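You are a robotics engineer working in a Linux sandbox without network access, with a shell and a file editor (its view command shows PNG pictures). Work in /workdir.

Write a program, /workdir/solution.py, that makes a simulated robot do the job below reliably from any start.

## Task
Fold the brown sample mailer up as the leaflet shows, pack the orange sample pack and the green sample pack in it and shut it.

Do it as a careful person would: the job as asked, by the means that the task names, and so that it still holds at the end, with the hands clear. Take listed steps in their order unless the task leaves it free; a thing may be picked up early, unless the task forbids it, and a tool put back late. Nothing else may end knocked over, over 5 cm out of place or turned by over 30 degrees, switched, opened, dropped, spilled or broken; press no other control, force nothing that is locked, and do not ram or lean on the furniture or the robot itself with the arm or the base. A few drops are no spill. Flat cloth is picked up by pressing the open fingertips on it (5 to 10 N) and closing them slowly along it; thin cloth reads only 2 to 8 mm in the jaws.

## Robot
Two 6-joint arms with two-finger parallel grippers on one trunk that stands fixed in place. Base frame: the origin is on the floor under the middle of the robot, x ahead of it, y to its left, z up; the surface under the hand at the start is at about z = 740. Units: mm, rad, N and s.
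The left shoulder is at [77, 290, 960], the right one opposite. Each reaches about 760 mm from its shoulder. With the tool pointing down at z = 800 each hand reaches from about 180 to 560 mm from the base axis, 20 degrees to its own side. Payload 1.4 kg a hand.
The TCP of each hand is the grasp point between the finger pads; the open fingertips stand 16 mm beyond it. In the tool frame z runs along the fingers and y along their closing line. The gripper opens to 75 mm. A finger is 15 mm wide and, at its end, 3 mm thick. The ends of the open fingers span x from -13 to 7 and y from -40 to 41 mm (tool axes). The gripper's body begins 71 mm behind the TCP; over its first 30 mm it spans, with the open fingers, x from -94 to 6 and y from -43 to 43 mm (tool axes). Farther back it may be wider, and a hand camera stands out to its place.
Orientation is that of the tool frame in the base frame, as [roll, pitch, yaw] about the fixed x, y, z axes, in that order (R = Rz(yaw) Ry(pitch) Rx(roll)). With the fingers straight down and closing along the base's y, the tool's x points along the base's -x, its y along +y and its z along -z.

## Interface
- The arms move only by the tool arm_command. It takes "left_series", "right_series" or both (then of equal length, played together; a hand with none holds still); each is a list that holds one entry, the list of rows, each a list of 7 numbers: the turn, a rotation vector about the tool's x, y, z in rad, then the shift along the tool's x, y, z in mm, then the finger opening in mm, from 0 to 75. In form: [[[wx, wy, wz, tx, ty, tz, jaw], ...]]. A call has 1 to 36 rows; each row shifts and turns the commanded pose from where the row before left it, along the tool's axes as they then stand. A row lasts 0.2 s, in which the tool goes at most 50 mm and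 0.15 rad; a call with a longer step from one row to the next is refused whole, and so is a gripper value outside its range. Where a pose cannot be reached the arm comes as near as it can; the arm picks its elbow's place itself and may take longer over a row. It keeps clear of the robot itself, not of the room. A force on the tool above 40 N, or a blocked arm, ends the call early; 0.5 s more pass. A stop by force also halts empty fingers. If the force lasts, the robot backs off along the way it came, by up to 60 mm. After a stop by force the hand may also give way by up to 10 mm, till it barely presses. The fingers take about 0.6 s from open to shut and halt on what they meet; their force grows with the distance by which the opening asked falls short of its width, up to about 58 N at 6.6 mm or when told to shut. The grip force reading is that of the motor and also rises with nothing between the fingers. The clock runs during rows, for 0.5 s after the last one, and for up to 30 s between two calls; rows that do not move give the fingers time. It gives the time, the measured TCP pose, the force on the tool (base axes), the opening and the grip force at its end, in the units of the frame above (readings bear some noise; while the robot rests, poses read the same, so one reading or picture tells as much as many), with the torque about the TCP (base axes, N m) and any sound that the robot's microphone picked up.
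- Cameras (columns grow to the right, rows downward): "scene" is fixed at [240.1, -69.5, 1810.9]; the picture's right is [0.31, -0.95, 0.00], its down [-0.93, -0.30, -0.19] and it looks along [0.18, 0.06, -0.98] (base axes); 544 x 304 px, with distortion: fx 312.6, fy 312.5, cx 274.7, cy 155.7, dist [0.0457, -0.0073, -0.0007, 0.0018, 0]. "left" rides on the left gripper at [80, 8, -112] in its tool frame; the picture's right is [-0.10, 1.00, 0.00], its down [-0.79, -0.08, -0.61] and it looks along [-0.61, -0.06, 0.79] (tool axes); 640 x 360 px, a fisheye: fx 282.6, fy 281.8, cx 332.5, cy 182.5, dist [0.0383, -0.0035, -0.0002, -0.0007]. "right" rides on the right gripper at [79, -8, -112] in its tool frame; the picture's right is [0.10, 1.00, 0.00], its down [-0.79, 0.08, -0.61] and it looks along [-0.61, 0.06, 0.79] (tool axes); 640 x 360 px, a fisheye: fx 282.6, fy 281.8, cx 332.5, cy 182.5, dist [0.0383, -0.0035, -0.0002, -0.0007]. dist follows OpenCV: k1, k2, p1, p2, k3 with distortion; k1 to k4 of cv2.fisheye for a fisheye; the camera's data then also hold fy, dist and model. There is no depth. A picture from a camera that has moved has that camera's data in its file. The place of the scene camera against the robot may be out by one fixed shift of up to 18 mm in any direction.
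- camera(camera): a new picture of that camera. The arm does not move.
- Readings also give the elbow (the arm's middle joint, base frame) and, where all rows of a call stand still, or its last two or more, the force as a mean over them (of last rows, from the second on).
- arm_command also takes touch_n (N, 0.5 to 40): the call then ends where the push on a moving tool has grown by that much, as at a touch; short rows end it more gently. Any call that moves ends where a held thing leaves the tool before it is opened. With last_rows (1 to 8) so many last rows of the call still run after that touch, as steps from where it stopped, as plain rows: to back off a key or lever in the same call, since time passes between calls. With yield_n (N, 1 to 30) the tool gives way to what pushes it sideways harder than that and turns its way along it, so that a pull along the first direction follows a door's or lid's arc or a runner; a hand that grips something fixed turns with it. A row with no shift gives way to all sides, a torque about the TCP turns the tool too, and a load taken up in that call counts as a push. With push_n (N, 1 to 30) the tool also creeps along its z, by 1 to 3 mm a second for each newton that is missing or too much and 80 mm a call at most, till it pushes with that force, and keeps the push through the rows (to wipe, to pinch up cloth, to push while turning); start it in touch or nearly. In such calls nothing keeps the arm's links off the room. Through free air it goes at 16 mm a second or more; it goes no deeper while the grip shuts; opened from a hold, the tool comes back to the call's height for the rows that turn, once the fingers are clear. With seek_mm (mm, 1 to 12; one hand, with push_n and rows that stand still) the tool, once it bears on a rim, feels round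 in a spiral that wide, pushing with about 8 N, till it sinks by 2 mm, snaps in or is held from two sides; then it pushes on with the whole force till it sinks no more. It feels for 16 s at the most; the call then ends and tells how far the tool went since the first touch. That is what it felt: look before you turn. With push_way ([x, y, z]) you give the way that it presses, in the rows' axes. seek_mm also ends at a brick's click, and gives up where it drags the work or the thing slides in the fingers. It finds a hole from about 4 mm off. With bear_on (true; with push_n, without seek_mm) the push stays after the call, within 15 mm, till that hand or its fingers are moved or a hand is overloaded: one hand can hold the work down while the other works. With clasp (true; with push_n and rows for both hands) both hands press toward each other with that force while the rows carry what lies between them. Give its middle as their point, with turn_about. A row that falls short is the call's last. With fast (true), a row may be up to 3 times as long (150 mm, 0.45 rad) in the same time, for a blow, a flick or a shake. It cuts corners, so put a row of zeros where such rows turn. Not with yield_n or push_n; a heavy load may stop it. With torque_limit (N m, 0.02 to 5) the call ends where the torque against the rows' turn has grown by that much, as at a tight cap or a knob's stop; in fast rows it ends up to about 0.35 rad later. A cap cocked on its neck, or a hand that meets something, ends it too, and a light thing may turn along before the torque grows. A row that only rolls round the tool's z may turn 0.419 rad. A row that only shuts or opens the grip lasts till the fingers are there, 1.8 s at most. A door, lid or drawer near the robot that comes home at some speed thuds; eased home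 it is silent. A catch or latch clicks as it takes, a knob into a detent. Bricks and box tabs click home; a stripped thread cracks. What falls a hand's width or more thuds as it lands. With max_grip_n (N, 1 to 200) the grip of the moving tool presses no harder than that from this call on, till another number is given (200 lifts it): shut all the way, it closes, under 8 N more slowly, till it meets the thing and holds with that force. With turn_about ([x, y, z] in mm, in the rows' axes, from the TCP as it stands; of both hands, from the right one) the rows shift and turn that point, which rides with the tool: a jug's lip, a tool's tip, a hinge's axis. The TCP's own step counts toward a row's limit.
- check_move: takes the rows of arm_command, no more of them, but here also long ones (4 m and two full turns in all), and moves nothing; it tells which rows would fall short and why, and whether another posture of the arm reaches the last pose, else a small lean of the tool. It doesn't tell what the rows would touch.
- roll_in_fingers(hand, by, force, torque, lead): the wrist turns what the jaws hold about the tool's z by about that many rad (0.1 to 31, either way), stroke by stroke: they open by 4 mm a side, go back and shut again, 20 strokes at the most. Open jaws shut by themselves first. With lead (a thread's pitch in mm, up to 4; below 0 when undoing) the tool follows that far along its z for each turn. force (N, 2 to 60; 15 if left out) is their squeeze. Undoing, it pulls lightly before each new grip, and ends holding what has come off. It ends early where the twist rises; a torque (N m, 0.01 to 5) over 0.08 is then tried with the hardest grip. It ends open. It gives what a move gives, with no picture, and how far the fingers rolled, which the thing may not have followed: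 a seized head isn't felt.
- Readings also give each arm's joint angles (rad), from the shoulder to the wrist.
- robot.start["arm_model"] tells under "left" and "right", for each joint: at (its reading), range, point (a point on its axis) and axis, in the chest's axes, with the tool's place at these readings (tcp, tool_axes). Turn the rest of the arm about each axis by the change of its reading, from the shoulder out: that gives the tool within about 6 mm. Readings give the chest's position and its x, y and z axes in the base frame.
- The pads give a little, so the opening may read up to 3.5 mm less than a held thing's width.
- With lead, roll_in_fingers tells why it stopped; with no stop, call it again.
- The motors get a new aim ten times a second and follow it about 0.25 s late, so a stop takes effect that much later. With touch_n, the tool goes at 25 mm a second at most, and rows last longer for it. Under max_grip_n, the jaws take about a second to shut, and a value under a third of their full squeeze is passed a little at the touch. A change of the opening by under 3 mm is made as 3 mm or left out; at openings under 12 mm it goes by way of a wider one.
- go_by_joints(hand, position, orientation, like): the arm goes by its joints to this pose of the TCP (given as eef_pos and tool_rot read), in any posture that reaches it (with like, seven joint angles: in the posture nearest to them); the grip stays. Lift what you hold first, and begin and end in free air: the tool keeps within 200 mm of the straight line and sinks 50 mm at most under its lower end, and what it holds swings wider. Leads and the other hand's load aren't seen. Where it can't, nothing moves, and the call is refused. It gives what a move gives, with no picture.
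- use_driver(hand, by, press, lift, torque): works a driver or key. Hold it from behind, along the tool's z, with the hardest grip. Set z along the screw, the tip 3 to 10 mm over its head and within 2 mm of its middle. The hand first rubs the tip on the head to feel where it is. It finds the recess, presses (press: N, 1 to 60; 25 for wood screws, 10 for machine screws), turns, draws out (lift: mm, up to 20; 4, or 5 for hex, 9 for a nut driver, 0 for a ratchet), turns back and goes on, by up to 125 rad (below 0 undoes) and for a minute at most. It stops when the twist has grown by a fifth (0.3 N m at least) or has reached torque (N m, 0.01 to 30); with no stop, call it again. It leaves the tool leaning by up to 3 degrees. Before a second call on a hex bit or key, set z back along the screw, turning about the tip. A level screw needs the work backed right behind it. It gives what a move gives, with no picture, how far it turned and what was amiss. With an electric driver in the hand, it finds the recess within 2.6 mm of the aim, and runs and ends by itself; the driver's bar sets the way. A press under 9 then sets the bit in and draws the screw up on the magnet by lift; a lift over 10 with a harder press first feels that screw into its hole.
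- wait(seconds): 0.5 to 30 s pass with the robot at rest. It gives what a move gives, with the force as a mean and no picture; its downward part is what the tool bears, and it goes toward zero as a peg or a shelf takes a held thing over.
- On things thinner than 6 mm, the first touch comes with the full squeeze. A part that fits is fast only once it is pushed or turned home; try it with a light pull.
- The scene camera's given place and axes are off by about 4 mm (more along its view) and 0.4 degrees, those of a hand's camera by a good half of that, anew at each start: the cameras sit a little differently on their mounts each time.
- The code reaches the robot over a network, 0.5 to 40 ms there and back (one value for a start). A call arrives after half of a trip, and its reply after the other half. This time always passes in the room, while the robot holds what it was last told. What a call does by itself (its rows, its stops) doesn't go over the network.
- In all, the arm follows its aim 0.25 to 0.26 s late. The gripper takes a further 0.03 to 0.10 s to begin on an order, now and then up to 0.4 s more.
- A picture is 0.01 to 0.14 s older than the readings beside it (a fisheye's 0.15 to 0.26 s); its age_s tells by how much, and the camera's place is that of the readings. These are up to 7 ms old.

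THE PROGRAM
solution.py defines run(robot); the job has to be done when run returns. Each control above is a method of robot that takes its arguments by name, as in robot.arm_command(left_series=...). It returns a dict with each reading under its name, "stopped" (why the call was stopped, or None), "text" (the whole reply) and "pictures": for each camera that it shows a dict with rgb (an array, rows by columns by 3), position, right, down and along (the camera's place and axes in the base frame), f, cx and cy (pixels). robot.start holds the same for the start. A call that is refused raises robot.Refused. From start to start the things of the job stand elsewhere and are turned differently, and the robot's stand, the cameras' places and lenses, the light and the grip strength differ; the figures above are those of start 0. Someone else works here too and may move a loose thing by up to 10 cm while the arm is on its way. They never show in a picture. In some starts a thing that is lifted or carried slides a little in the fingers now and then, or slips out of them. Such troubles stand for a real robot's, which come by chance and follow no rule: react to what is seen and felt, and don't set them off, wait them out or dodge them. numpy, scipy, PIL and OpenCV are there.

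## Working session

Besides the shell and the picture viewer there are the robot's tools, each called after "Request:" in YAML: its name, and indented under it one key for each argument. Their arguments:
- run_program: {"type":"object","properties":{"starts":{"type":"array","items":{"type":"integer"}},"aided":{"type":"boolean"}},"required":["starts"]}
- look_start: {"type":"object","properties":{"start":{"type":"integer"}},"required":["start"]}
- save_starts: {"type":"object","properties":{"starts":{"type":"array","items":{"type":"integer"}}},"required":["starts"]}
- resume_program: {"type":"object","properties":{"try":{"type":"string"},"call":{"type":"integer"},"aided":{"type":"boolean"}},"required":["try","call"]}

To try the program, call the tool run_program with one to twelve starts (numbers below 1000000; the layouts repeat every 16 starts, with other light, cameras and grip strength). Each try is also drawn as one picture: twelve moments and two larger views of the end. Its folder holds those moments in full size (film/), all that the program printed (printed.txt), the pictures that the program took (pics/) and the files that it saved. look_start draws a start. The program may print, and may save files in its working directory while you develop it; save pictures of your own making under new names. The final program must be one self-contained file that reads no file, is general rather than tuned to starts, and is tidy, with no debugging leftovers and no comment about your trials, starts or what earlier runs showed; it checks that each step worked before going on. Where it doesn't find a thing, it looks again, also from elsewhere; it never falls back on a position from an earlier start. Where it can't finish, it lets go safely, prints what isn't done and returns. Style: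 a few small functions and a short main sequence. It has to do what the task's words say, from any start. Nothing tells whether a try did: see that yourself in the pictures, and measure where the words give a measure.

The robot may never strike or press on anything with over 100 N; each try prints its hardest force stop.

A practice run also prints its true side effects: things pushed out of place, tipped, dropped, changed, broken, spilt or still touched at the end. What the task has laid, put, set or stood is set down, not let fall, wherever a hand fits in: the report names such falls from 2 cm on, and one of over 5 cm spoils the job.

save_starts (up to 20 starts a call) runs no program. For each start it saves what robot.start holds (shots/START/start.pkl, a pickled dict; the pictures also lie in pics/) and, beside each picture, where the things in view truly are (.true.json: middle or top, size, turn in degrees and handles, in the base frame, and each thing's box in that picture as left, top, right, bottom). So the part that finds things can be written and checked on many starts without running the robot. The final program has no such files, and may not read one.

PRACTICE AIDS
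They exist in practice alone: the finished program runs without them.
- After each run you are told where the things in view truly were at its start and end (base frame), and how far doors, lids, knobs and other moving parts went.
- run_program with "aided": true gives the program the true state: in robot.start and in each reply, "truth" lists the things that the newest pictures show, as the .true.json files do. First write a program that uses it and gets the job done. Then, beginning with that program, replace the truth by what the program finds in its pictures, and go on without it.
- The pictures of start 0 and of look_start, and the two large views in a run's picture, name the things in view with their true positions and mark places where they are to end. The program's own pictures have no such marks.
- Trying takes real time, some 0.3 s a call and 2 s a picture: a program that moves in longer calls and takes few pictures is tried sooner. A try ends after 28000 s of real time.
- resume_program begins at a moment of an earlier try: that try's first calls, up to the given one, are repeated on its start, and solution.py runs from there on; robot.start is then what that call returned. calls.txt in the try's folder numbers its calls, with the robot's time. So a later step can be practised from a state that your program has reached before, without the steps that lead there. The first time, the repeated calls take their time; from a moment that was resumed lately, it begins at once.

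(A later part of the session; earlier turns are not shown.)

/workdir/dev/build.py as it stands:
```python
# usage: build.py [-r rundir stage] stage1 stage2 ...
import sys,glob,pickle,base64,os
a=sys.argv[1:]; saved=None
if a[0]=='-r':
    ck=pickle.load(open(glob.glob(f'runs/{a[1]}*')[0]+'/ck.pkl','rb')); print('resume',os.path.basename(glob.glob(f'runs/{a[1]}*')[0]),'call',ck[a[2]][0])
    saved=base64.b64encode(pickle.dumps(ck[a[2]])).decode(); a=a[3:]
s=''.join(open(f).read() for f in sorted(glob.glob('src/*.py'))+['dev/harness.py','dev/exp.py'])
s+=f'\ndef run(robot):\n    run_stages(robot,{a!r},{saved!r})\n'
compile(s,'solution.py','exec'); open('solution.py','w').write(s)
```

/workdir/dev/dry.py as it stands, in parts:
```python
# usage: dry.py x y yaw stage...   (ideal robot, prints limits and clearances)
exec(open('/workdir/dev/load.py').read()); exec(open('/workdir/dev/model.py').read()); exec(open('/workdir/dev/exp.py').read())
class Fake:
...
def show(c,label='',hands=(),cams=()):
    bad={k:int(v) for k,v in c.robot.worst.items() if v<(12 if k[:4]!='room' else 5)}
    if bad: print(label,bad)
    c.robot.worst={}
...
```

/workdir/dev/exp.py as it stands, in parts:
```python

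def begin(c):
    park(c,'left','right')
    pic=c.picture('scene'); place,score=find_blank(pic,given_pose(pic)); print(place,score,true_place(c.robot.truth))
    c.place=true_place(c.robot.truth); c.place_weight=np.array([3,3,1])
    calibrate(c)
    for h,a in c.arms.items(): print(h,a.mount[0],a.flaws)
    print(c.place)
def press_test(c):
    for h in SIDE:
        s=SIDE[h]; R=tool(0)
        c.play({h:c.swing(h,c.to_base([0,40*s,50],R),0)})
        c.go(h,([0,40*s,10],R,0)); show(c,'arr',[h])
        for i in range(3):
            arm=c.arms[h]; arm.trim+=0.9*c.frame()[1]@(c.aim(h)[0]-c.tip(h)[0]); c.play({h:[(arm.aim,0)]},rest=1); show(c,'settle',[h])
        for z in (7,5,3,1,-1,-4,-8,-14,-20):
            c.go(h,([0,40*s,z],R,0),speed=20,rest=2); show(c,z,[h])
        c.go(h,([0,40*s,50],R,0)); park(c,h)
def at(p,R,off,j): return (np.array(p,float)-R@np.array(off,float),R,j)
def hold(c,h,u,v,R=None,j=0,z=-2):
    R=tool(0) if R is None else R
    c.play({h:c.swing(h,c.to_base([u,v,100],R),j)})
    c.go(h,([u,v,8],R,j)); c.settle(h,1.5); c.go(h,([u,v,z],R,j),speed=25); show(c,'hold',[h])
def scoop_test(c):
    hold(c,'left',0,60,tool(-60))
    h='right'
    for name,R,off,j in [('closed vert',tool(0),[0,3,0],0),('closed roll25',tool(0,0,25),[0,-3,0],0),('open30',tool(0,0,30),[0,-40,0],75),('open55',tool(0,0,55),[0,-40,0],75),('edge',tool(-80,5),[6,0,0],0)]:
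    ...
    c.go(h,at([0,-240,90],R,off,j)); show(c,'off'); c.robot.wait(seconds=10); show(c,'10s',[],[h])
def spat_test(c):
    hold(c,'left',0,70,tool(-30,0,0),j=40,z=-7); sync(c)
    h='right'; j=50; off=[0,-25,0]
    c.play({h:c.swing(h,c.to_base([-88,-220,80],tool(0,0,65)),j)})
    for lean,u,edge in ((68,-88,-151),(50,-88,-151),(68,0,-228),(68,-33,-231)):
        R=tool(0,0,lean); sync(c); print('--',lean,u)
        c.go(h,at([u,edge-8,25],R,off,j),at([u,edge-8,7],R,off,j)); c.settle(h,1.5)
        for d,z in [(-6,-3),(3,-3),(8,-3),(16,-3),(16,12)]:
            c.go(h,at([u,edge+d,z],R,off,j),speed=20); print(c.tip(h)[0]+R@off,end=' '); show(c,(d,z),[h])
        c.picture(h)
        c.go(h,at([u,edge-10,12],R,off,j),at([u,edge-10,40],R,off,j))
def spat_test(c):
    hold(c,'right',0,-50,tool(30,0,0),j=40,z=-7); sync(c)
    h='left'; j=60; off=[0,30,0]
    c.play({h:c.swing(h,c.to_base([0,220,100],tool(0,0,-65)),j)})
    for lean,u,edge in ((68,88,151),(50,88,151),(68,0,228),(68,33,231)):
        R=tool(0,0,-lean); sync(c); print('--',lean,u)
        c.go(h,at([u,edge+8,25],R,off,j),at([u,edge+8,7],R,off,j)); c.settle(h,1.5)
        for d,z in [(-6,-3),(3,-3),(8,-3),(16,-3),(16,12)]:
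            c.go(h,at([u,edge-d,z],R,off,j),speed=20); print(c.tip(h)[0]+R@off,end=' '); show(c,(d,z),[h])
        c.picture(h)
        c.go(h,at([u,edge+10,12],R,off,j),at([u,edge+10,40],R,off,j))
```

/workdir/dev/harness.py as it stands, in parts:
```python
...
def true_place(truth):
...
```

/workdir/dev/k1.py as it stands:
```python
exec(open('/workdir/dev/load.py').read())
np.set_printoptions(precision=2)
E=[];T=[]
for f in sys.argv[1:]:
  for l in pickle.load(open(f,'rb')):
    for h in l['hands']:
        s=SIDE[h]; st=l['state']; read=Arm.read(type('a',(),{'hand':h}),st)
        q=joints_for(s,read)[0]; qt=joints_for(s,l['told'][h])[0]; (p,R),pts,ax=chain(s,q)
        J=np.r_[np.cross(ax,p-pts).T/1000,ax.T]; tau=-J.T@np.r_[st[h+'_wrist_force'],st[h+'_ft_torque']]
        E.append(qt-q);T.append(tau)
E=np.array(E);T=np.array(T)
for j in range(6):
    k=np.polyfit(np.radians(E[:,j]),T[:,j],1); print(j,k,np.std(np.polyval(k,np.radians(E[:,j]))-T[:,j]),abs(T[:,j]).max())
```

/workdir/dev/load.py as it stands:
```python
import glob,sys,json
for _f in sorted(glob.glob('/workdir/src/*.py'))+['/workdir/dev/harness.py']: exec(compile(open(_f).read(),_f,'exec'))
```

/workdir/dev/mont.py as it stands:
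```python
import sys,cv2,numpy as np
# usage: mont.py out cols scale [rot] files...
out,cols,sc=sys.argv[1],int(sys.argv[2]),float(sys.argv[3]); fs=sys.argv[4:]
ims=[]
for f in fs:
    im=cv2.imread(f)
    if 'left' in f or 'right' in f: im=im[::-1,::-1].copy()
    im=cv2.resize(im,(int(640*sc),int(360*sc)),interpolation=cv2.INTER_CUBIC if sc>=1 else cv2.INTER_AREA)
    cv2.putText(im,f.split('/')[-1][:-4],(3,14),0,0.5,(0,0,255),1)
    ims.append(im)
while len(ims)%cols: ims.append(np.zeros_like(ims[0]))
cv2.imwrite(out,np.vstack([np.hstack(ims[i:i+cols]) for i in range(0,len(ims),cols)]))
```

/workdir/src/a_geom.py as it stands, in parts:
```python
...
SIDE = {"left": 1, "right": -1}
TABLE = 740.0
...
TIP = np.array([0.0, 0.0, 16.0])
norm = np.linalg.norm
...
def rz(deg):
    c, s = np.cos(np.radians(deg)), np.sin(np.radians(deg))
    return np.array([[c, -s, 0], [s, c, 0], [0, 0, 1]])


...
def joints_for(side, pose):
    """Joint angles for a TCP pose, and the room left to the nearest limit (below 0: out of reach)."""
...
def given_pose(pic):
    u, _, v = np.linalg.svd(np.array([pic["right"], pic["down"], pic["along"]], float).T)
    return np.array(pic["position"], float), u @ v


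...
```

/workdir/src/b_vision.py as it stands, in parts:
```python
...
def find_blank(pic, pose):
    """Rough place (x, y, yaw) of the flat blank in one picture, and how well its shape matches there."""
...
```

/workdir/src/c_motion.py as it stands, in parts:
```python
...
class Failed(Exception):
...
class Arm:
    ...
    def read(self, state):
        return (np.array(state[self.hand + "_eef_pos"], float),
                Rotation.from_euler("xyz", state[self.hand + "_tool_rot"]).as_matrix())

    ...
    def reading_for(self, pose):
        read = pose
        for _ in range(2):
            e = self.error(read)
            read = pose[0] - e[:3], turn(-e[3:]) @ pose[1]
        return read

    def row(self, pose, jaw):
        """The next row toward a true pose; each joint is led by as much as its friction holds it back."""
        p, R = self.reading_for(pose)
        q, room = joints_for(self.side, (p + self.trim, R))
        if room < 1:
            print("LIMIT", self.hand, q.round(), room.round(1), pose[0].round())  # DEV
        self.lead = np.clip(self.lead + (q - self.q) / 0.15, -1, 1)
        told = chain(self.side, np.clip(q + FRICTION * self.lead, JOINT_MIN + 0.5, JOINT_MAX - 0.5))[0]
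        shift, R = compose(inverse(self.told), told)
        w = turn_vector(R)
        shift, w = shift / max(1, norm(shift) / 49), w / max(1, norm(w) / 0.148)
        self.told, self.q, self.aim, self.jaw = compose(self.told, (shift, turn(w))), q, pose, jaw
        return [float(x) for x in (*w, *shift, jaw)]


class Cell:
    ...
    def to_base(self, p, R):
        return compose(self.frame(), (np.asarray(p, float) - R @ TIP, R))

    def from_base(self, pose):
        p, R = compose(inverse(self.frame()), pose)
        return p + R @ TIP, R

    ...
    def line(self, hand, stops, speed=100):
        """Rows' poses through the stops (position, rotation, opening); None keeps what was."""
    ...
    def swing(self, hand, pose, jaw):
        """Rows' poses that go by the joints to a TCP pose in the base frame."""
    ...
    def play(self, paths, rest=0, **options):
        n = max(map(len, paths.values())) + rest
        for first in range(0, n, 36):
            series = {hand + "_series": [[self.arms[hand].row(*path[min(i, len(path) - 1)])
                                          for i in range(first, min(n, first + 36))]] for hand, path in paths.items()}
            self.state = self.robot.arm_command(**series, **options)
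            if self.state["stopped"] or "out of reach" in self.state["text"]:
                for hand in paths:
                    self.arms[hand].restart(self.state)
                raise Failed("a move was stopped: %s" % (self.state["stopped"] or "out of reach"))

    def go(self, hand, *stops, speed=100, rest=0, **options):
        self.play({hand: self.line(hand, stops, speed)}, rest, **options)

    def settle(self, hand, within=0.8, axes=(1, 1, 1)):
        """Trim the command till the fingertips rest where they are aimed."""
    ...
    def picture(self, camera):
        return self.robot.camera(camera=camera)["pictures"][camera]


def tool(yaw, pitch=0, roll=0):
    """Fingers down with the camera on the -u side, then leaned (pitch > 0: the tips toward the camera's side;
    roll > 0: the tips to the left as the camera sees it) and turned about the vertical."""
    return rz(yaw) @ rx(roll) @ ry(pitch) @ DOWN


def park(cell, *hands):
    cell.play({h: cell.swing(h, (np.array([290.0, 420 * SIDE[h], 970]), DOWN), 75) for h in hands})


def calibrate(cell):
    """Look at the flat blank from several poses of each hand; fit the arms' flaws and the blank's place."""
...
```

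```bash
cd /workdir && python3 - <<'EOF'
s=open('src/c_motion.py').read()
s=s.replace("""        if room < 1:
            print("LIMIT", self.hand, q.round(), room.round(1), pose[0].round())  # DEV
""","").replace("q, room = joints_for(self.side, (p + self.trim, R))","q = joints_for(self.side, (p + self.trim, R))[0]")
s=s.replace("""        n = max(map(len, paths.values())) + rest
""","""        for hand, path in paths.items():
            for pose, _ in path:
                q, room = joints_for(SIDE[hand], self.arms[hand].reading_for(pose))
                if room < 0:
                    print("LIMIT", hand, q.round(), room.round(1), self.from_base(pose)[0].round())  # DEV
                    raise Failed("the %s hand does not reach there" % hand)
        n = max(map(len, paths.values())) + rest
""")
open('src/c_motion.py','w').write(s)
s=open('dev/exp.py').read()
i=s.rindex('def spat_test')
open('dev/exp_old.py','w').write(s)
open('dev/exp.py','w').write('''
def begin(c):
    park(c,'left','right')
    pic=c.picture('scene'); place,score=find_blank(pic,given_pose(pic))
    c.place=true_place(c.robot.truth); c.place_weight=np.array([3,3,1])
    calibrate(c); print()
def sn(a): return np.sin(np.radians(a))
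def cs(a): return np.cos(np.radians(a))
def sync(c):
    if c.robot.truth: c.place=true_place(c.robot.truth)
def at(p,R,off,j): return (np.array(p,float)-R@np.array(off,float),R,j)
def hold(c,h,u,v,R=None,j=0,z=-2):
    R=tool(0) if R is None else R
    c.play({h:c.swing(h,c.to_base([u,v,100],R),j)})
    c.go(h,([u,v,8],R,j)); c.settle(h,1.5); c.go(h,([u,v,z],R,j),speed=25); show(c,'hold',[h])
def drag(c,goal=(390,0,0),z=0):
    start=c.place.copy(); d=np.array(goal)-start
    def pose(h,t,z):
        s=SIDE[h]; R=tool(-90*s,-15)
        return np.r_[(start+d*t)[:2],TABLE+z]+rz(d[2]*(t-0.5))@[0,105*s,0]-R@TIP,R
    c.play({h:c.swing(h,pose(h,0,60),0)+[(pose(h,0,zz),0) for zz in (40,20,10,6,3,z)] for h in SIDE},rest=1); show(c,'down',SIDE)
    n=int(max(norm(d[:2]),abs(d[2])*2)/10)+2
    c.play({h:[(pose(h,t,z),0) for t in np.linspace(0,1,n)] for h in SIDE}); c.place=np.array(goal,float); show(c,'dragged',SIDE)
    c.play({h:[(pose(h,1,zz),0) for zz in (4,10,30,60,90)] for h in SIDE}); show(c,'up'); sync(c); park(c,*SIDE)
'''+s[i:].replace('tool(0,0,-65)','tool(15,0,-65)').replace('tool(0,0,-lean)','tool(15,0,-lean)'))
EOF
for p in "391 93 -18" "453 -95 -57" "268 -54 -19" "429 80 35" "374 146 -38"; do python3 dev/dry.py $p drag; done;  python3 dev/dry.py 390 0 0 spat_test | grep "{\|LIM" | cut -c1-200; python3 dev/build.py -r 022 begin drag spat_test
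```

```text
time 12
down {'rooml': 3}
time 13
time 13
time 12
time 14
[ 89.4 157.1  -4.9] (-6, -3) {'table': 1}
[ 87.2 148.   -5. ] (3, -3) {'table': 0}
[ 87.4 143.   -4.5] (8, -3) {'table': 1}
[ 87.6 134.9  -4.2] (16, -3) {'table': 1}
[ 86.  135.   11.7] (16, 12) {'table': 6}
[  2.1 233.7  -4. ] (-6, -3) {'table': 0}
[  1.  224.4  -1.8] (3, -3) {'table': 2}
[  0.9 219.5  -1.9] (8, -3) {'table': 2}
[  0.8 211.8  -2.7] (16, -3) {'table': 2}
[ -1.7 211.2  12.8] (16, 12) {'table': 6}
[ 34.7 237.1  -4.7] (-6, -3) {'table': 0}
[ 33.7 227.8  -2.5] (3, -3) {'table': 2}
[ 33.7 223.   -2.8] (8, -3) {'table': 2}
[ 33.6 215.4  -3.9] (16, -3) {'table': 1}
[ 31.1 214.8  11.6] (16, 12) {'table': 5}
resume 022_start15 call 29
```

Request:
resume_program:
  try: "022_start15"
  call: 29
  aided: true

```text
start 15: the program ran to its end; ended at 120 s after 59 calls; force stops 0; side effects: sample mailer is still touched; picture: runs/023_start15/film.png
truly, at the start (base frame, mm): brown sample mailer middle [391.0, 93.0, 741.0], turned -108.0 degrees; orange sample pack middle [458.0, 483.0, 749.0], turned 11.0 degrees; brown sample mailer inside top [394.0, 92.0, 743.0], turned -108.0 degrees; green sample pack middle [363.0, -279.0, 749.0], turned 155.0 degrees; brown sample mailer right inner wall middle [331.0, -96.0, 741.0], turned to 0.0 degrees (shut 90.0, open 0.0); brown sample mailer right wall top middle [341.0, -64.0, 741.0], turned to 0.0 degrees (shut 90.0, open 0.0); brown sample mailer right outer wall middle [352.0, -31.0, 741.0], turned to 0.0 degrees (shut 90.0, open 0.0); brown sample mailer left front ear middle [340.0, 238.0, 741.0], turned to -0.0 degrees (shut 90.0, open 0.0); brown sample mailer right front ear middle [266.0, 4.0, 741.0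], turned to -0.0 degrees (shut 90.0, open 0.0); brown sample mailer right back ear middle [441.0, -51.0, 741.0], turned to 0.0 degrees (shut 90.0, open 0.0); brown sample mailer left outer wall middle [430.0, 217.0, 741.0], turned to 0.0 degrees (shut 90.0, open 0.0); brown sample mailer front wall middle [302.0, 121.0, 741.0], turned to 0.0 degrees (shut 90.0, open 0.0); brown sample mailer left wall top middle [440.0, 251.0, 741.0], turned to 0.0 degrees (shut 90.0, open 0.0); brown sample mailer left inner wall middle [451.0, 283.0, 741.0], turned to 0.0 degrees (shut 90.0, open 0.0); brown sample mailer right lid wing middle [534.0, -68.0, 741.0], turned to 0.0 degrees (shut 90.0, open 0.0); brown sample mailer left back ear middle [515.0, 183.0, 741.0], turned to 0.0 degrees (shut 90.0, open 0.0)
truly, at the end (base frame, mm): brown sample mailer middle [399.0, 0.0, 741.0], turned -108.0 degrees; orange sample pack middle [458.0, 483.0, 749.0], turned 11.0 degrees; brown sample mailer inside top [403.0, -1.0, 743.0], turned -108.0 degrees; green sample pack middle [363.0, -279.0, 749.0], turned 155.0 degrees; brown sample mailer left inner wall middle [462.0, 189.0, 742.0], turned to -0.0 degrees (shut 90.0, open 0.0); brown sample mailer right outer wall middle [358.0, -123.0, 742.0], turned to 0.0 degrees (shut 90.0, open 0.0); brown sample mailer front wall middle [311.0, 29.0, 742.0], turned to 0.0 degrees (shut 90.0, open 0.0); brown sample mailer back wall middle [488.0, -29.0, 741.0], turned to -0.0 degrees (shut 90.0, open 0.0); brown sample mailer left wall top middle [451.0, 157.0, 742.0], turned to -0.0 degrees (shut 90.0, open 0.0); brown sample mailer right front ear middle [274.0, -87.0, 742.0], turned to 0.0 degrees (shut 90.0, open 0.0); brown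 sample mailer right back ear middle [448.0, -145.0, 742.0], turned to 0.0 degrees (shut 90.0, open 0.0); brown sample mailer right wall top middle [347.0, -156.0, 742.0], turned to 0.0 degrees (shut 90.0, open 0.0); brown sample mailer left outer wall middle [440.0, 123.0, 742.0], turned to 0.0 degrees (shut 90.0, open 0.0); brown sample mailer right inner wall middle [337.0, -189.0, 742.0], turned to -0.0 degrees (shut 90.0, open 0.0); brown sample mailer left back ear middle [525.0, 87.0, 742.0], turned to 0.0 degrees (shut 90.0, open 0.0); brown sample mailer left front ear middle [351.0, 145.0, 742.0], turned to 0.0 degrees (shut 90.0, open 0.0)
truly, parts that move: brown sample mailer right inner wall turns from 90 (shut) to 0 (open) degrees: 0 at the start, 0 to 0 on the way, -0 at the end; brown sample mailer right wall top turns from 90 (shut) to 0 (open) degrees: 0 at the start, 0 to 0 on the way, 0 at the end; brown sample mailer right outer wall turns from 90 (shut) to 0 (open) degrees: 0 at the start, 0 to 0 on the way, 0 at the end; brown sample mailer left front ear turns from 90 (shut) to 0 (open) degrees: -0 at the start, -0 to -0 on the way, 0 at the end; brown sample mailer right front ear turns from 90 (shut) to 0 (open) degrees: -0 at the start, -0 to -0 on the way, 0 at the end; brown sample mailer right back ear turns from 90 (shut) to 0 (open) degrees: 0 at the start, 0 to 0 on the way, 0 at the end; brown sample mailer left outer wall turns from 90 (shut) to 0 (open) degrees: 0 at the start, 0 to 0.2 on the way, 0 at the end; brown sample mailer front wall turns from 90 (shut) to 0 (open) degrees: 0 at the start, 0 to 0 on the way, 0 at the end
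 
32 up: |box [ 6.8 24.8 -5.6] z1 t0| 
34 after drag: |box [-0. -0.1 -0.1] z1 t0| 
== spat_test call 34 t 59.1
41 hold: R[ 0.4 -49.8 -0.2] e[0.4 0.2 6.8] f[ 4 3 18] g40/0 |box [0. 0. 0.] z0 t0| 
-- 68 88
[ 89.2 156.9  -1.4] 47 (-6, -3): L[ 92.1 146.1 26.4] e[ 1.2 -0.1 1.6] f[0 2 4] g60/0 |box [0. 0. 0.] z0 t0| 
[ 89.4 149.4  -0.7] 48 (3, -3): L[ 92.3 138.5 27.2] e[1.4 1.4 2.3] f[4 6 1] g60/0 |box [ 2.2 -3. -2. ] z0 t0| 
[ 91.9 145.   -0.7] 49 (8, -3): L[ 94.8 134.2 27.1] e[3.9 2. 2.3] f[5 6 1] g60/0 |box [ 3.2 -5. -3.2] z0 t0| 
[ 91.7 138.   -0.8] 50 (16, -3): L[ 94.6 127.1 27. ] e[3.7 3. 2.2] f[4 7 0] g60/0 |box [ 3.5 -9.2 -5. ] z0 t0| 
[ 88.4 134.2  10. ] 51 (16, 12): L[ 91.3 123.3 37.9] e[ 0.4 -0.8 -2. ] f[ 4 1 -3] g60/0 |box [ 3.5 -9.2 -5. ] z0 t0| 
-- 50 88
[ 87.1 157.   -1.3] 57 (-6, -3): L[ 92.1 138.4 21.7] e[-0.9 -0. 1.7] f[4 4 6] g60/0 |box [0. 0. 0.] z0 t0| 
[ 89.5 152.7  -0.2] 58 (3, -3): L[ 94.5 134.1 22.7] e[1.5 4.7 2.8] f[7 5 2] g60/0 |box [0. 0. 0.] z0 t0| 
[ 93.1 149.1  -0.9] 59 (8, -3): L[ 98.1 130.5 22. ] e[5.1 6.1 2.1] f[5 7 3] g60/0 |box [ 0.5 -1.2 -1.1] z0 t0| 
[ 93.  140.9  -0.9] 60 (16, -3): L[ 98. 122.3 22. ] e[5. 5.9 2.1] f[6 7 2] g60/0 |box [ 1.2 -5.5 -4.4] z0 t0| 
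[ 88.4 137.3  10.3] 61 (16, 12): L[ 93.3 118.7 33.3] e[ 0.4 2.3 -1.7] f[ 4 -1 -2] g60/0 |box [ 1.2 -5.5 -4.4] z0 t0| 
-- 68 0
[ -1.1 232.4   1.1] 69 (-6, -3): L[ 1.8 221.6 28.9] e[-1.1 -1.6 4.1] f[-4 0 4] g60/0 |box [0. 0. 0.] z0 t0| 
[ -0.6 223.5   2.4] 70 (3, -3): L[ 2.3 212.6 30.2] e[-0.6 -1.5 5.4] f[4 5 0] g60/0 |box [0. 0. 0.] z0 t0| 
[ -0.1 218.7   2.4] 71 (8, -3): L[ 2.8 207.9 30.3] e[-0.1 -1.3 5.4] f[ 4 4 -1] g60/0 |box [0. 0. 0.] z0 t0| 
[ -0.2 211.    2.3] 72 (16, -3): L[ 2.7 200.2 30.2] e[-0.2 -1. 5.3] f[ 3 4 -1] g60/0 |box [0. 0. 0.] z0 t0| 
[  1.2 210.   13.9] 73 (16, 12): L[ 4.1 199.2 41.7] e[ 1.2 -2. 1.9] f[ 3 3 -3] g60/0 |box [0. 0. 0.] z0 t0| 
-- 68 33
[ 33.4 237.4  -1.3] 81 (-6, -3): L[ 36.3 226.5 26.5] e[0.4 0.4 1.7] f[2 4 4] g60/0 |box [0. 0. 0.] z0 t0| 
[ 36.7 232.7  -0.5] 82 (3, -3): L[ 39.6 221.8 27.3] e[3.7 4.7 2.5] f[6 9 1] g60/0 |box [-0.8 -2.2 -0.3] z0 t0| 
[ 35.1 227.4  -0.6] 83 (8, -3): L[ 38. 216.6 27.2] e[2.1 4.4 2.4] f[4 8 1] g60/0 |box [-0.8 -6. -2.1] z0 t0| 
[ 35.3 220.6  -0.5] 84 (16, -3): L[ 38.2 209.7 27.3] e[2.3 5.6 2.5] f[5 8 2] g60/0 |box [ -2.2 -10. -3.3] z0 t0| 
[ 31.9 215.5   9.8] 85 (16, 12): L[ 34.8 204.7 37.6] e[-1.1 0.5 -2.2] f[ 2 1 -3] g60/0 |box [ -2.2 -10. -3.3] z0 t0| 
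88 after spat_test: |box [ -2.2 -10. -3.3] z0 t0|
```

```bash
cd /workdir && head -15 runs/023_start15/printed.txt; python3 dev/mont.py v/a.png 2 1 $(ls runs/023_start15/pics/*.png | tail -4)
```

```text
== drag call 29 t 45.2
30 down: L[-18.3 103.6 1.9] e[-2.4 -0.2 1.9] f[-4 3 16] g0/43 R[ 11.4 -104.1 2.1] e[-4.4 -0.3 2.1] f[-1 0 9] g0/43 |box [-0.2 0.5 -0.1] z0 t0| 
31 dragged: L[ -6.6 117.2 1.4] e[ 9.3 13.4 1.4] f[-1 6 13] g0/43 R[ 16. -89.5 4. ] e[ 0.1 14.3 4. ] f[1 4 4] g0/43 |box [ 7.5 27.5 -6.1] z0 t0| 
32 up: |box [ 6.8 24.8 -5.6] z1 t0| 
34 after drag: |box [-0. -0.1 -0.1] z1 t0| 
== spat_test call 34 t 59.1
41 hold: R[ 0.4 -49.8 -0.2] e[0.4 0.2 6.8] f[ 4 3 18] g40/0 |box [0. 0. 0.] z0 t0| 
-- 68 88
[ 89.2 156.9  -1.4] 47 (-6, -3): L[ 92.1 146.1 26.4] e[ 1.2 -0.1 1.6] f[0 2 4] g60/0 |box [0. 0. 0.] z0 t0| 
[ 89.4 149.4  -0.7] 48 (3, -3): L[ 92.3 138.5 27.2] e[1.4 1.4 2.3] f[4 6 1] g60/0 |box [ 2.2 -3. -2. ] z0 t0| 
[ 91.9 145.   -0.7] 49 (8, -3): L[ 94.8 134.2 27.1] e[3.9 2. 2.3] f[5 6 1] g60/0 |box [ 3.2 -5. -3.2] z0 t0| 
[ 91.7 138.   -0.8] 50 (16, -3): L[ 94.6 127.1 27. ] e[3.7 3. 2.2] f[4 7 0] g60/0 |box [ 3.5 -9.2 -5. ] z0 t0| 
[ 88.4 134.2  10. ] 51 (16, 12): L[ 91.3 123.3 37.9] e[ 0.4 -0.8 -2. ] f[ 4 1 -3] g60/0 |box [ 3.5 -9.2 -5. ] z0 t0| 
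-- 50 88
[ 87.1 157.   -1.3] 57 (-6, -3): L[ 92.1 138.4 21.7] e[-0.9 -0. 1.7] f[4 4 6] g60/0 |box [0. 0. 0.] z0 t0| 
```

```bash
cd /workdir && cat >> dev/k1.py <<'EOF'
im=np.full((600,1350,3),255,np.uint8)
for j in range(6):
    ox,oy=225+450*(j%3),150+300*(j//3); se=abs(E[:,j]).max(); st=abs(T[:,j]).max()
    cv2.line(im,(ox-210,oy),(ox+210,oy),(0,0,0)); cv2.line(im,(ox,oy-140),(ox,oy+140),(0,0,0))
    cv2.putText(im,'J%d e%.2f t%.2f'%(j+1,se,st),(ox-210,oy-120),0,0.5,(0,0,0))
    for e,t in zip(E[:,j],T[:,j]): cv2.circle(im,(int(ox+210*e/se),int(oy-140*t/st)),2,(0,0,255),-1)
cv2.imwrite('v/a.png',im)
EOF
python3 dev/k1.py runs/018_start14/log.pkl runs/019_start14/log.pkl runs/020_start14/log.pkl runs/023_start15/log.pkl
```

```text
0 [193.98   0.25] 0.9643895067505794 4.402569999999997
1 [107.53   0.32] 1.2906137030744438 8.033076107664845
2 [22.03  0.32] 1.1533201595675604 4.763015795624081
3 [11.11 -0.02] 0.7565624730299414 1.6754351344180467
4 [12.29 -0.  ] 0.2818983487349869 1.0945036620073791
5 [ 5.27 -0.01] 0.10800148273125987 0.38361860287478156
```

View /workdir/v/a.png

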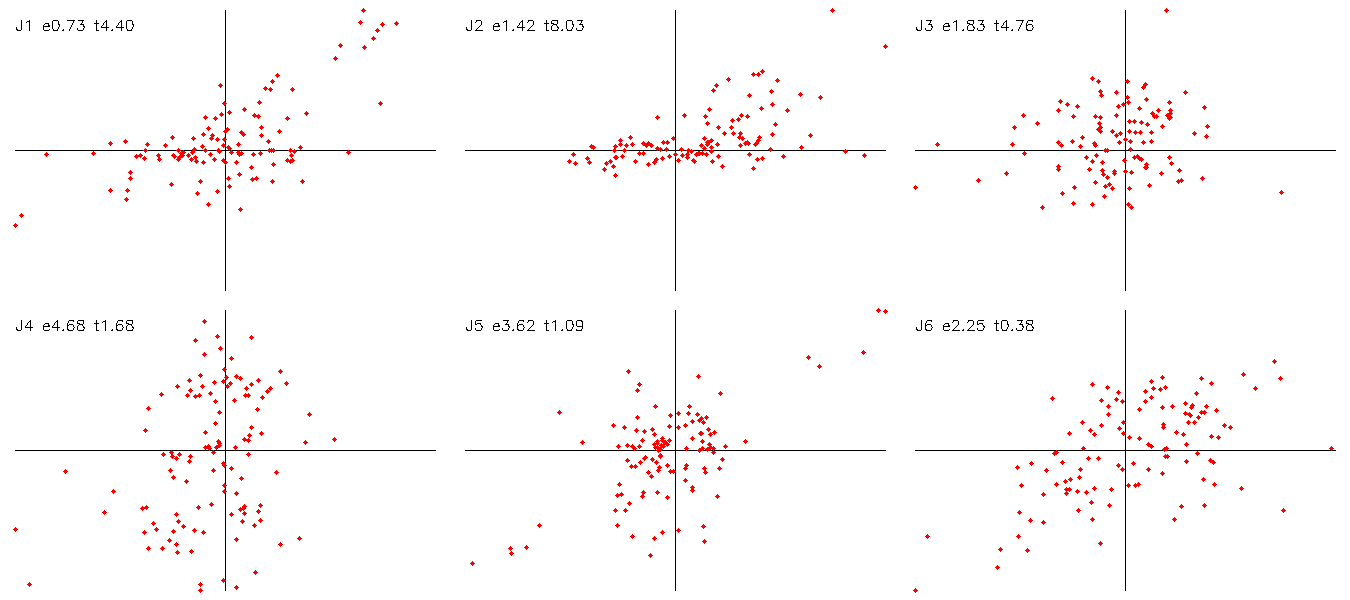

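```bash
cd /workdir && ls && cat src/a_geom.py && cat src/c_motion.py
```

```text
dev
pics
runs
shots
solution.py
src
start0
v
import cv2
import numpy as np
from scipy.ndimage import map_coordinates
from scipy.optimize import least_squares
from scipy.spatial.transform import Rotation

# ---------------------------------------------------------------- geometry

SIDE = {"left": 1, "right": -1}
TABLE = 740.0
CARD = 3.0
DOWN = np.diag([-1.0, 1.0, -1.0])
TIP = np.array([0.0, 0.0, 16.0])
norm = np.linalg.norm


def turn(vector):
    return Rotation.from_rotvec(vector).as_matrix()


def turn_vector(R):
    return Rotation.from_matrix(R).as_rotvec()


def rx(deg):
    c, s = np.cos(np.radians(deg)), np.sin(np.radians(deg))
    return np.array([[1, 0, 0], [0, c, -s], [0, s, c]])


def ry(deg):
    c, s = np.cos(np.radians(deg)), np.sin(np.radians(deg))
    return np.array([[c, 0, s], [0, 1, 0], [-s, 0, c]])


def rz(deg):
    c, s = np.cos(np.radians(deg)), np.sin(np.radians(deg))
    return np.array([[c, -s, 0], [s, c, 0], [0, 0, 1]])


def compose(a, b):
    """Poses are pairs (position, rotation matrix); b is given in a's frame."""
    return a[0] + a[1] @ b[0], a[1] @ b[1]


def inverse(a):
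    return -a[1].T @ a[0], a[1].T


# ---------------------------------------------------------------- arm model (joint angles in degrees)

JOINT_MIN = np.array([-148.0, -88, 2, -88, 2, -118])
JOINT_MAX = np.array([173.0, 118, 175, 88, 178, 118])
FLANGE = np.array([[0, 0, 1.0], [0, 1, 0], [-1, 0, 0]])


def chain(side, q):
    """The TCP pose, and a point on and the direction of each joint's axis."""
    r1 = rz(-side * q[0])
    r2 = r1 @ ry(q[1])
    r3 = r2 @ ry(q[2] - 90)
    r4 = r3 @ ry(q[3])
    r5 = r4 @ rz(side * (q[4] - 90))
    r6 = r5 @ rx(-side * q[5])
    points = np.cumsum([[60, 300 * side, 960], r1 @ [20, 0, 0], r2 @ [0, 0, 264], r3 @ [245, 0, 60],
                        r4 @ [74, 0, 0], [0, 0, 0]], axis=0)
    axes = np.array([[0, 0, -side], r1[:, 1], r1[:, 1], r1[:, 1], side * r4[:, 2], -side * r5[:, 0]])
    return (points[5] + r6 @ [166.3, 0, -44], r6 @ FLANGE), points, axes


def joints_for(side, pose):
    """Joint angles for a TCP pose, and the room left to the nearest limit (below 0: out of reach)."""
    p, R = pose
    wrist = p - R @ [44, 0, 166.3] - [60, 300 * side, 960]
    heading = np.degrees(np.arctan2(wrist[1], wrist[0]))
    M = rz(-heading) @ R @ FLANGE.T
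    yaw, pitch = np.degrees([np.arcsin(np.clip(M[1, 0], -1, 1)), np.arctan2(-M[2, 0], M[0, 0])])
    M = rz(-yaw) @ ry(-pitch) @ M
    roll = np.degrees(np.arctan2(M[2, 1], M[1, 1]))
    r, _, z = [np.hypot(wrist[0], wrist[1]) - 20, 0, wrist[2]] - ry(pitch) @ [74, 0, 0]
    a, b = 264.0, np.hypot(245, 60)
    d = np.hypot(r, z)
    shoulder = np.degrees(np.arctan2(r, z) - np.arccos(np.clip((a * a + d * d - b * b) / (2 * a * d), -1, 1)))
    elbow = np.degrees(np.arccos(np.clip((d * d - a * a - b * b) / (2 * a * b), -1, 1)) + np.arctan2(60, 245))
    q = np.array([-side * heading, shoulder, elbow, pitch - shoulder - elbow + 90, 90 + side * yaw, -side * roll])
    return q, min((q - JOINT_MIN).min(), (JOINT_MAX - q).min(), a + b - d)


def error_modes(side, q):
    """Columns: how each possible flaw of the arm shifts (mm) and turns (rad) the TCP."""
    (p, R), points, axes = chain(side, q)

    def twist(axis, centre):
        return np.radians(np.r_[np.cross(axis, p - centre), axis])

    masses = [1.25, 0.85, 0.46, 0.35, 0.6]
    centres = np.vstack([(points[1:4] + points[2:5]) / 2, points[4] + np.outer([20, 75], R[:, 2])])
    load = [axes[i] @ np.cross(masses[i - 1:] @ (centres[i - 1:] - points[i]), [0, 0, -0.00981]) for i in (1, 2, 3)]
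    offsets = [twist(a, c) for a, c in zip(axes, points)]
    shifts = [np.r_[a, 0, 0, 0] for a in [*R.T, *np.eye(3)]]
    leans = [twist(a, p) for a in R.T[:2]] + [twist(a, [350, 100 * side, 800]) for a in np.eye(3)]
    return np.array(offsets + shifts + leans + [offsets[i + 1] * (load[i] - m) for i, m in enumerate((7, 4, 0))]).T


ERROR_MEAN = np.r_[np.zeros(15), -1.3, 0, 0.1, 0.2, 0.6]
ERROR_SPREAD = np.r_[0.7, 1, 1.2, 2, 2, 3, [2.5] * 3, [6] * 3, 1.5, 1.5, 0.8, 0.8, 0.8, 0.07, 0.2, 0.5]


# ---------------------------------------------------------------- cameras

def given_pose(pic):
    u, _, v = np.linalg.svd(np.array([pic["right"], pic["down"], pic["along"]], float).T)
    return np.array(pic["position"], float), u @ v


def project(pic, pose, points):
    X, k = (np.asarray(points, float) - pose[0]) @ pose[1], pic["dist"]
    if pic["model"] == "fisheye":
        r = np.hypot(X[..., 0], X[..., 1]) + 1e-9
        t = np.arctan2(r, X[..., 2])
        g = t * np.polyval([*k[::-1], 1], np.minimum(t, 1.6) ** 2) / r
        x, y = X[..., 0] * g, X[..., 1] * g
    else:
        a, b = X[..., 0] / np.maximum(X[..., 2], 1), X[..., 1] / np.maximum(X[..., 2], 1)
        r2 = np.minimum(a * a + b * b, 3)
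        g = np.polyval([k[4], k[1], k[0], 1], r2)
        x = a * g + 2 * k[2] * a * b + k[3] * (r2 + 2 * a * a)
        y = b * g + 2 * k[3] * a * b + k[2] * (r2 + 2 * b * b)
    return np.stack([x * pic["f"] + pic["cx"], y * pic["fy"] + pic["cy"]], -1)


def rays(pic, pose, pixels):
    K = np.array([[pic["f"], 0, pic["cx"]], [0, pic["fy"], pic["cy"]], [0, 0, 1]])
    undistort = cv2.fisheye.undistortPoints if pic["model"] == "fisheye" else cv2.undistortPoints
    flat = undistort(np.array(pixels, float).reshape(-1, 1, 2), K, np.array(pic["dist"], float)).reshape(-1, 2)
    return np.c_[flat, np.ones(len(flat))] @ pose[1].T


def top_view(pic, pose, xs, ys, z):
    """The picture as it falls on a level plane: rows follow xs, columns ys."""
    X, Y = np.meshgrid(xs, ys, indexing="ij")
    uv = project(pic, pose, np.stack([X, Y, np.full(X.shape, z)], -1)).astype(np.float32)
    return cv2.remap(pic["rgb"], uv[..., 0], uv[..., 1], cv2.INTER_LINEAR)


# ---------------------------------------------------------------- moving the hands

FRICTION = np.array([0.05, 0.27, 0.25, 0.52, 0.53, 0.5])


class Failed(Exception):
    pass


class Arm:
    """What one arm was last told, and how its true pose differs from the one that it reads."""

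    def __init__(self, hand, state):
        self.hand, self.side = hand, SIDE[hand]
        self.flaws, self.mount = ERROR_MEAN.copy(), MOUNT[hand]
        self.jaw = float(np.clip(state[hand + "_finger_gap"], 0, 75))
        self.restart(state)

    def restart(self, state):
        self.told = self.read(state)
        self.q = joints_for(self.side, self.told)[0]
        self.lead, self.trim = np.zeros(6), np.zeros(3)
        self.aim = self.true(self.told)

    def read(self, state):
        return (np.array(state[self.hand + "_eef_pos"], float),
                Rotation.from_euler("xyz", state[self.hand + "_tool_rot"]).as_matrix())

    def error(self, pose):
        return error_modes(self.side, joints_for(self.side, pose)[0]) @ self.flaws

    def true(self, read):
        e = self.error(read)
        return read[0] + e[:3], turn(e[3:]) @ read[1]

    def reading_for(self, pose):
        read = pose
        for _ in range(2):
            e = self.error(read)
            read = pose[0] - e[:3], turn(-e[3:]) @ pose[1]
        return read

    def row(self, pose, jaw):
        """The next row toward a true pose; each joint is led by as much as its friction holds it back."""
        p, R = self.reading_for(pose)
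        q = joints_for(self.side, (p + self.trim, R))[0]
        self.lead = np.clip(self.lead + (q - self.q) / 0.15, -1, 1)
        told = chain(self.side, np.clip(q + FRICTION * self.lead, JOINT_MIN + 0.5, JOINT_MAX - 0.5))[0]
        shift, R = compose(inverse(self.told), told)
        w = turn_vector(R)
        shift, w = shift / max(1, norm(shift) / 49), w / max(1, norm(w) / 0.148)
        self.told, self.q, self.aim, self.jaw = compose(self.told, (shift, turn(w))), q, pose, jaw
        return [float(x) for x in (*w, *shift, jaw)]


class Cell:
    """The two arms and the mailer's place. Hand poses are those of the fingertips' middle in the mailer frame."""

    def __init__(self, robot):
        self.robot, self.state = robot, robot.start
        self.arms = {hand: Arm(hand, robot.start) for hand in SIDE}
        self.place = np.array([350.0, 0, 0])

    def frame(self, place=None):
        x, y, yaw = self.place if place is None else place
        return np.array([x, y, TABLE]), rz(yaw)

    def to_base(self, p, R):
        return compose(self.frame(), (np.asarray(p, float) - R @ TIP, R))

    def from_base(self, pose):
        p, R = compose(inverse(self.frame()), pose)
        return p + R @ TIP, R

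    def aim(self, hand):
        return self.from_base(self.arms[hand].aim)

    def tip(self, hand):
        arm = self.arms[hand]
        return self.from_base(arm.true(arm.read(self.state)))

    def line(self, hand, stops, speed=100):
        """Rows' poses through the stops (position, rotation, opening); None keeps what was."""
        (p0, R0), j0, path = self.aim(hand), self.arms[hand].jaw, []
        for p, R, j in stops:
            p, R, j = (old if new is None else new for old, new in ((p0, p), (R0, R), (j0, j)))
            w = turn_vector(R0.T @ R)
            n = int(max(norm(p - p0) / (0.2 * speed), norm(w) / min(0.11, 0.002 * speed))) + 1
            for t in np.arange(1, n + 1) / n:
                path.append((self.to_base(p0 + (p - p0) * t, R0 @ turn(w * t)), j0 + (j - j0) * t))
            p0, R0, j0 = np.asarray(p, float), R, j
        return path

    def swing(self, hand, pose, jaw):
        """Rows' poses that go by the joints to a TCP pose in the base frame."""
        arm = self.arms[hand]
        q0, q1 = (joints_for(arm.side, arm.reading_for(p))[0] for p in (arm.aim, pose))
        n = 1
        while True:
            poses = [chain(arm.side, q0 + (q1 - q0) * i / n)[0] for i in range(n + 1)]
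            longest = max(max(norm(a[0] - b[0]) / 38, norm(turn_vector(a[1].T @ b[1])) / 0.115)
                          for a, b in zip(poses, poses[1:]))
            if longest <= 1:
                return [(arm.true(p), jaw) for p in poses[1:]]
            n = int(n * longest) + 1

    def play(self, paths, rest=0, **options):
        for hand, path in paths.items():
            for pose, _ in path:
                q, room = joints_for(SIDE[hand], self.arms[hand].reading_for(pose))
                if room < 0:
                    print("LIMIT", hand, q.round(), room.round(1), self.from_base(pose)[0].round())  # DEV
                    raise Failed("the %s hand does not reach there" % hand)
        n = max(map(len, paths.values())) + rest
        for first in range(0, n, 36):
            series = {hand + "_series": [[self.arms[hand].row(*path[min(i, len(path) - 1)])
                                          for i in range(first, min(n, first + 36))]] for hand, path in paths.items()}
            self.state = self.robot.arm_command(**series, **options)
            if self.state["stopped"] or "out of reach" in self.state["text"]:
                for hand in paths:
                    self.arms[hand].restart(self.state)
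                raise Failed("a move was stopped: %s" % (self.state["stopped"] or "out of reach"))

    def go(self, hand, *stops, speed=100, rest=0, **options):
        self.play({hand: self.line(hand, stops, speed)}, rest, **options)

    def settle(self, hand, within=0.8, axes=(1, 1, 1)):
        """Trim the command till the fingertips rest where they are aimed."""
        arm = self.arms[hand]
        for _ in range(4):
            miss = (self.aim(hand)[0] - self.tip(hand)[0]) * axes
            if norm(miss) < within:
                break
            arm.trim = np.clip(arm.trim + 0.9 * self.frame()[1] @ miss, -8, 8)
            self.play({hand: [(arm.aim, arm.jaw)]}, rest=1)

    def picture(self, camera):
        return self.robot.camera(camera=camera)["pictures"][camera]


def tool(yaw, pitch=0, roll=0):
    """Fingers down with the camera on the -u side, then leaned (pitch > 0: the tips toward the camera's side;
    roll > 0: the tips to the left as the camera sees it) and turned about the vertical."""
    return rz(yaw) @ rx(roll) @ ry(pitch) @ DOWN


def park(cell, *hands):
    cell.play({h: cell.swing(h, (np.array([290.0, 420 * SIDE[h], 970]), DOWN), 75) for h in hands})


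def calibrate(cell):
    """Look at the flat blank from several poses of each hand; fit the arms' flaws and the blank's place."""
    points, normals = edge_samples([OUTLINE] + SLOTS)
    centre = compose(cell.frame(), (np.array([40.0, 0, 0]), DOWN))[0]
    views = []
    for hand, arm in cell.arms.items():
        shots = []
        for yaw, pitch, roll, distance in ((-90, -10, 0, 290), (-85, 15, 0, 260), (-40, 0, -20, 280), (0, 10, 0, 250),
                                           (50, 10, -20, 260), (70, 20, 0, 250)):
            R = tool(yaw * arm.side, pitch, roll * arm.side)
            p = centre - R @ [-0.42, 0, 0.9] * distance - R @ arm.mount[0]
            p[2] = max(p[2], TABLE + 80)
            for _ in range(40):
                if joints_for(arm.side, (p, R))[1] > 6:
                    cell.play({hand: cell.swing(hand, (p, R), 75)}, rest=2)
                    shots.append((cell.picture(hand), arm.read(cell.state)))
                    break
                p[:2] += 0.02 * ([200, 300 * arm.side] - p[:2])
        park(cell, hand)
        arm.mount = camera_mount(hand, [pic for pic, _ in shots])
        for pic, read in shots:
            guess = compose(inverse(cell.frame()), compose(arm.true(read), arm.mount))
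            _, matches = fit_camera(pic, guess, points, normals)
            print(hand, len(matches[0]), end="; ")  # DEV
            if len(matches[0]) > 90:
                views.append((hand, pic, read, error_modes(arm.side, joints_for(arm.side, read)[0]), matches))
                adjust(cell, views)


def adjust(cell, views):
    n = len(ERROR_MEAN)

    def flaws(x, hand):
        return ERROR_MEAN + ERROR_SPREAD * (x[3:3 + n] if hand == "left" else x[3 + n:])

    def residuals(x):
        out = [x[3:], x[:3] * cell.place_weight]
        for hand, pic, read, modes, (points, uv, normals) in views:
            e = modes @ flaws(x, hand)
            camera = compose((read[0] + e[:3], turn(e[3:]) @ read[1]), cell.arms[hand].mount)
            camera = compose(inverse(cell.frame(cell.place + x[:3])), camera)
            out.append(((project(pic, camera, points) - uv) * normals).sum(1) / 2.5)
        return np.concatenate(out)

    x = least_squares(residuals, np.zeros(3 + 2 * n)).x
    cell.place = cell.place + x[:3]
    for hand, arm in cell.arms.items():
        arm.flaws = flaws(x, hand)
```

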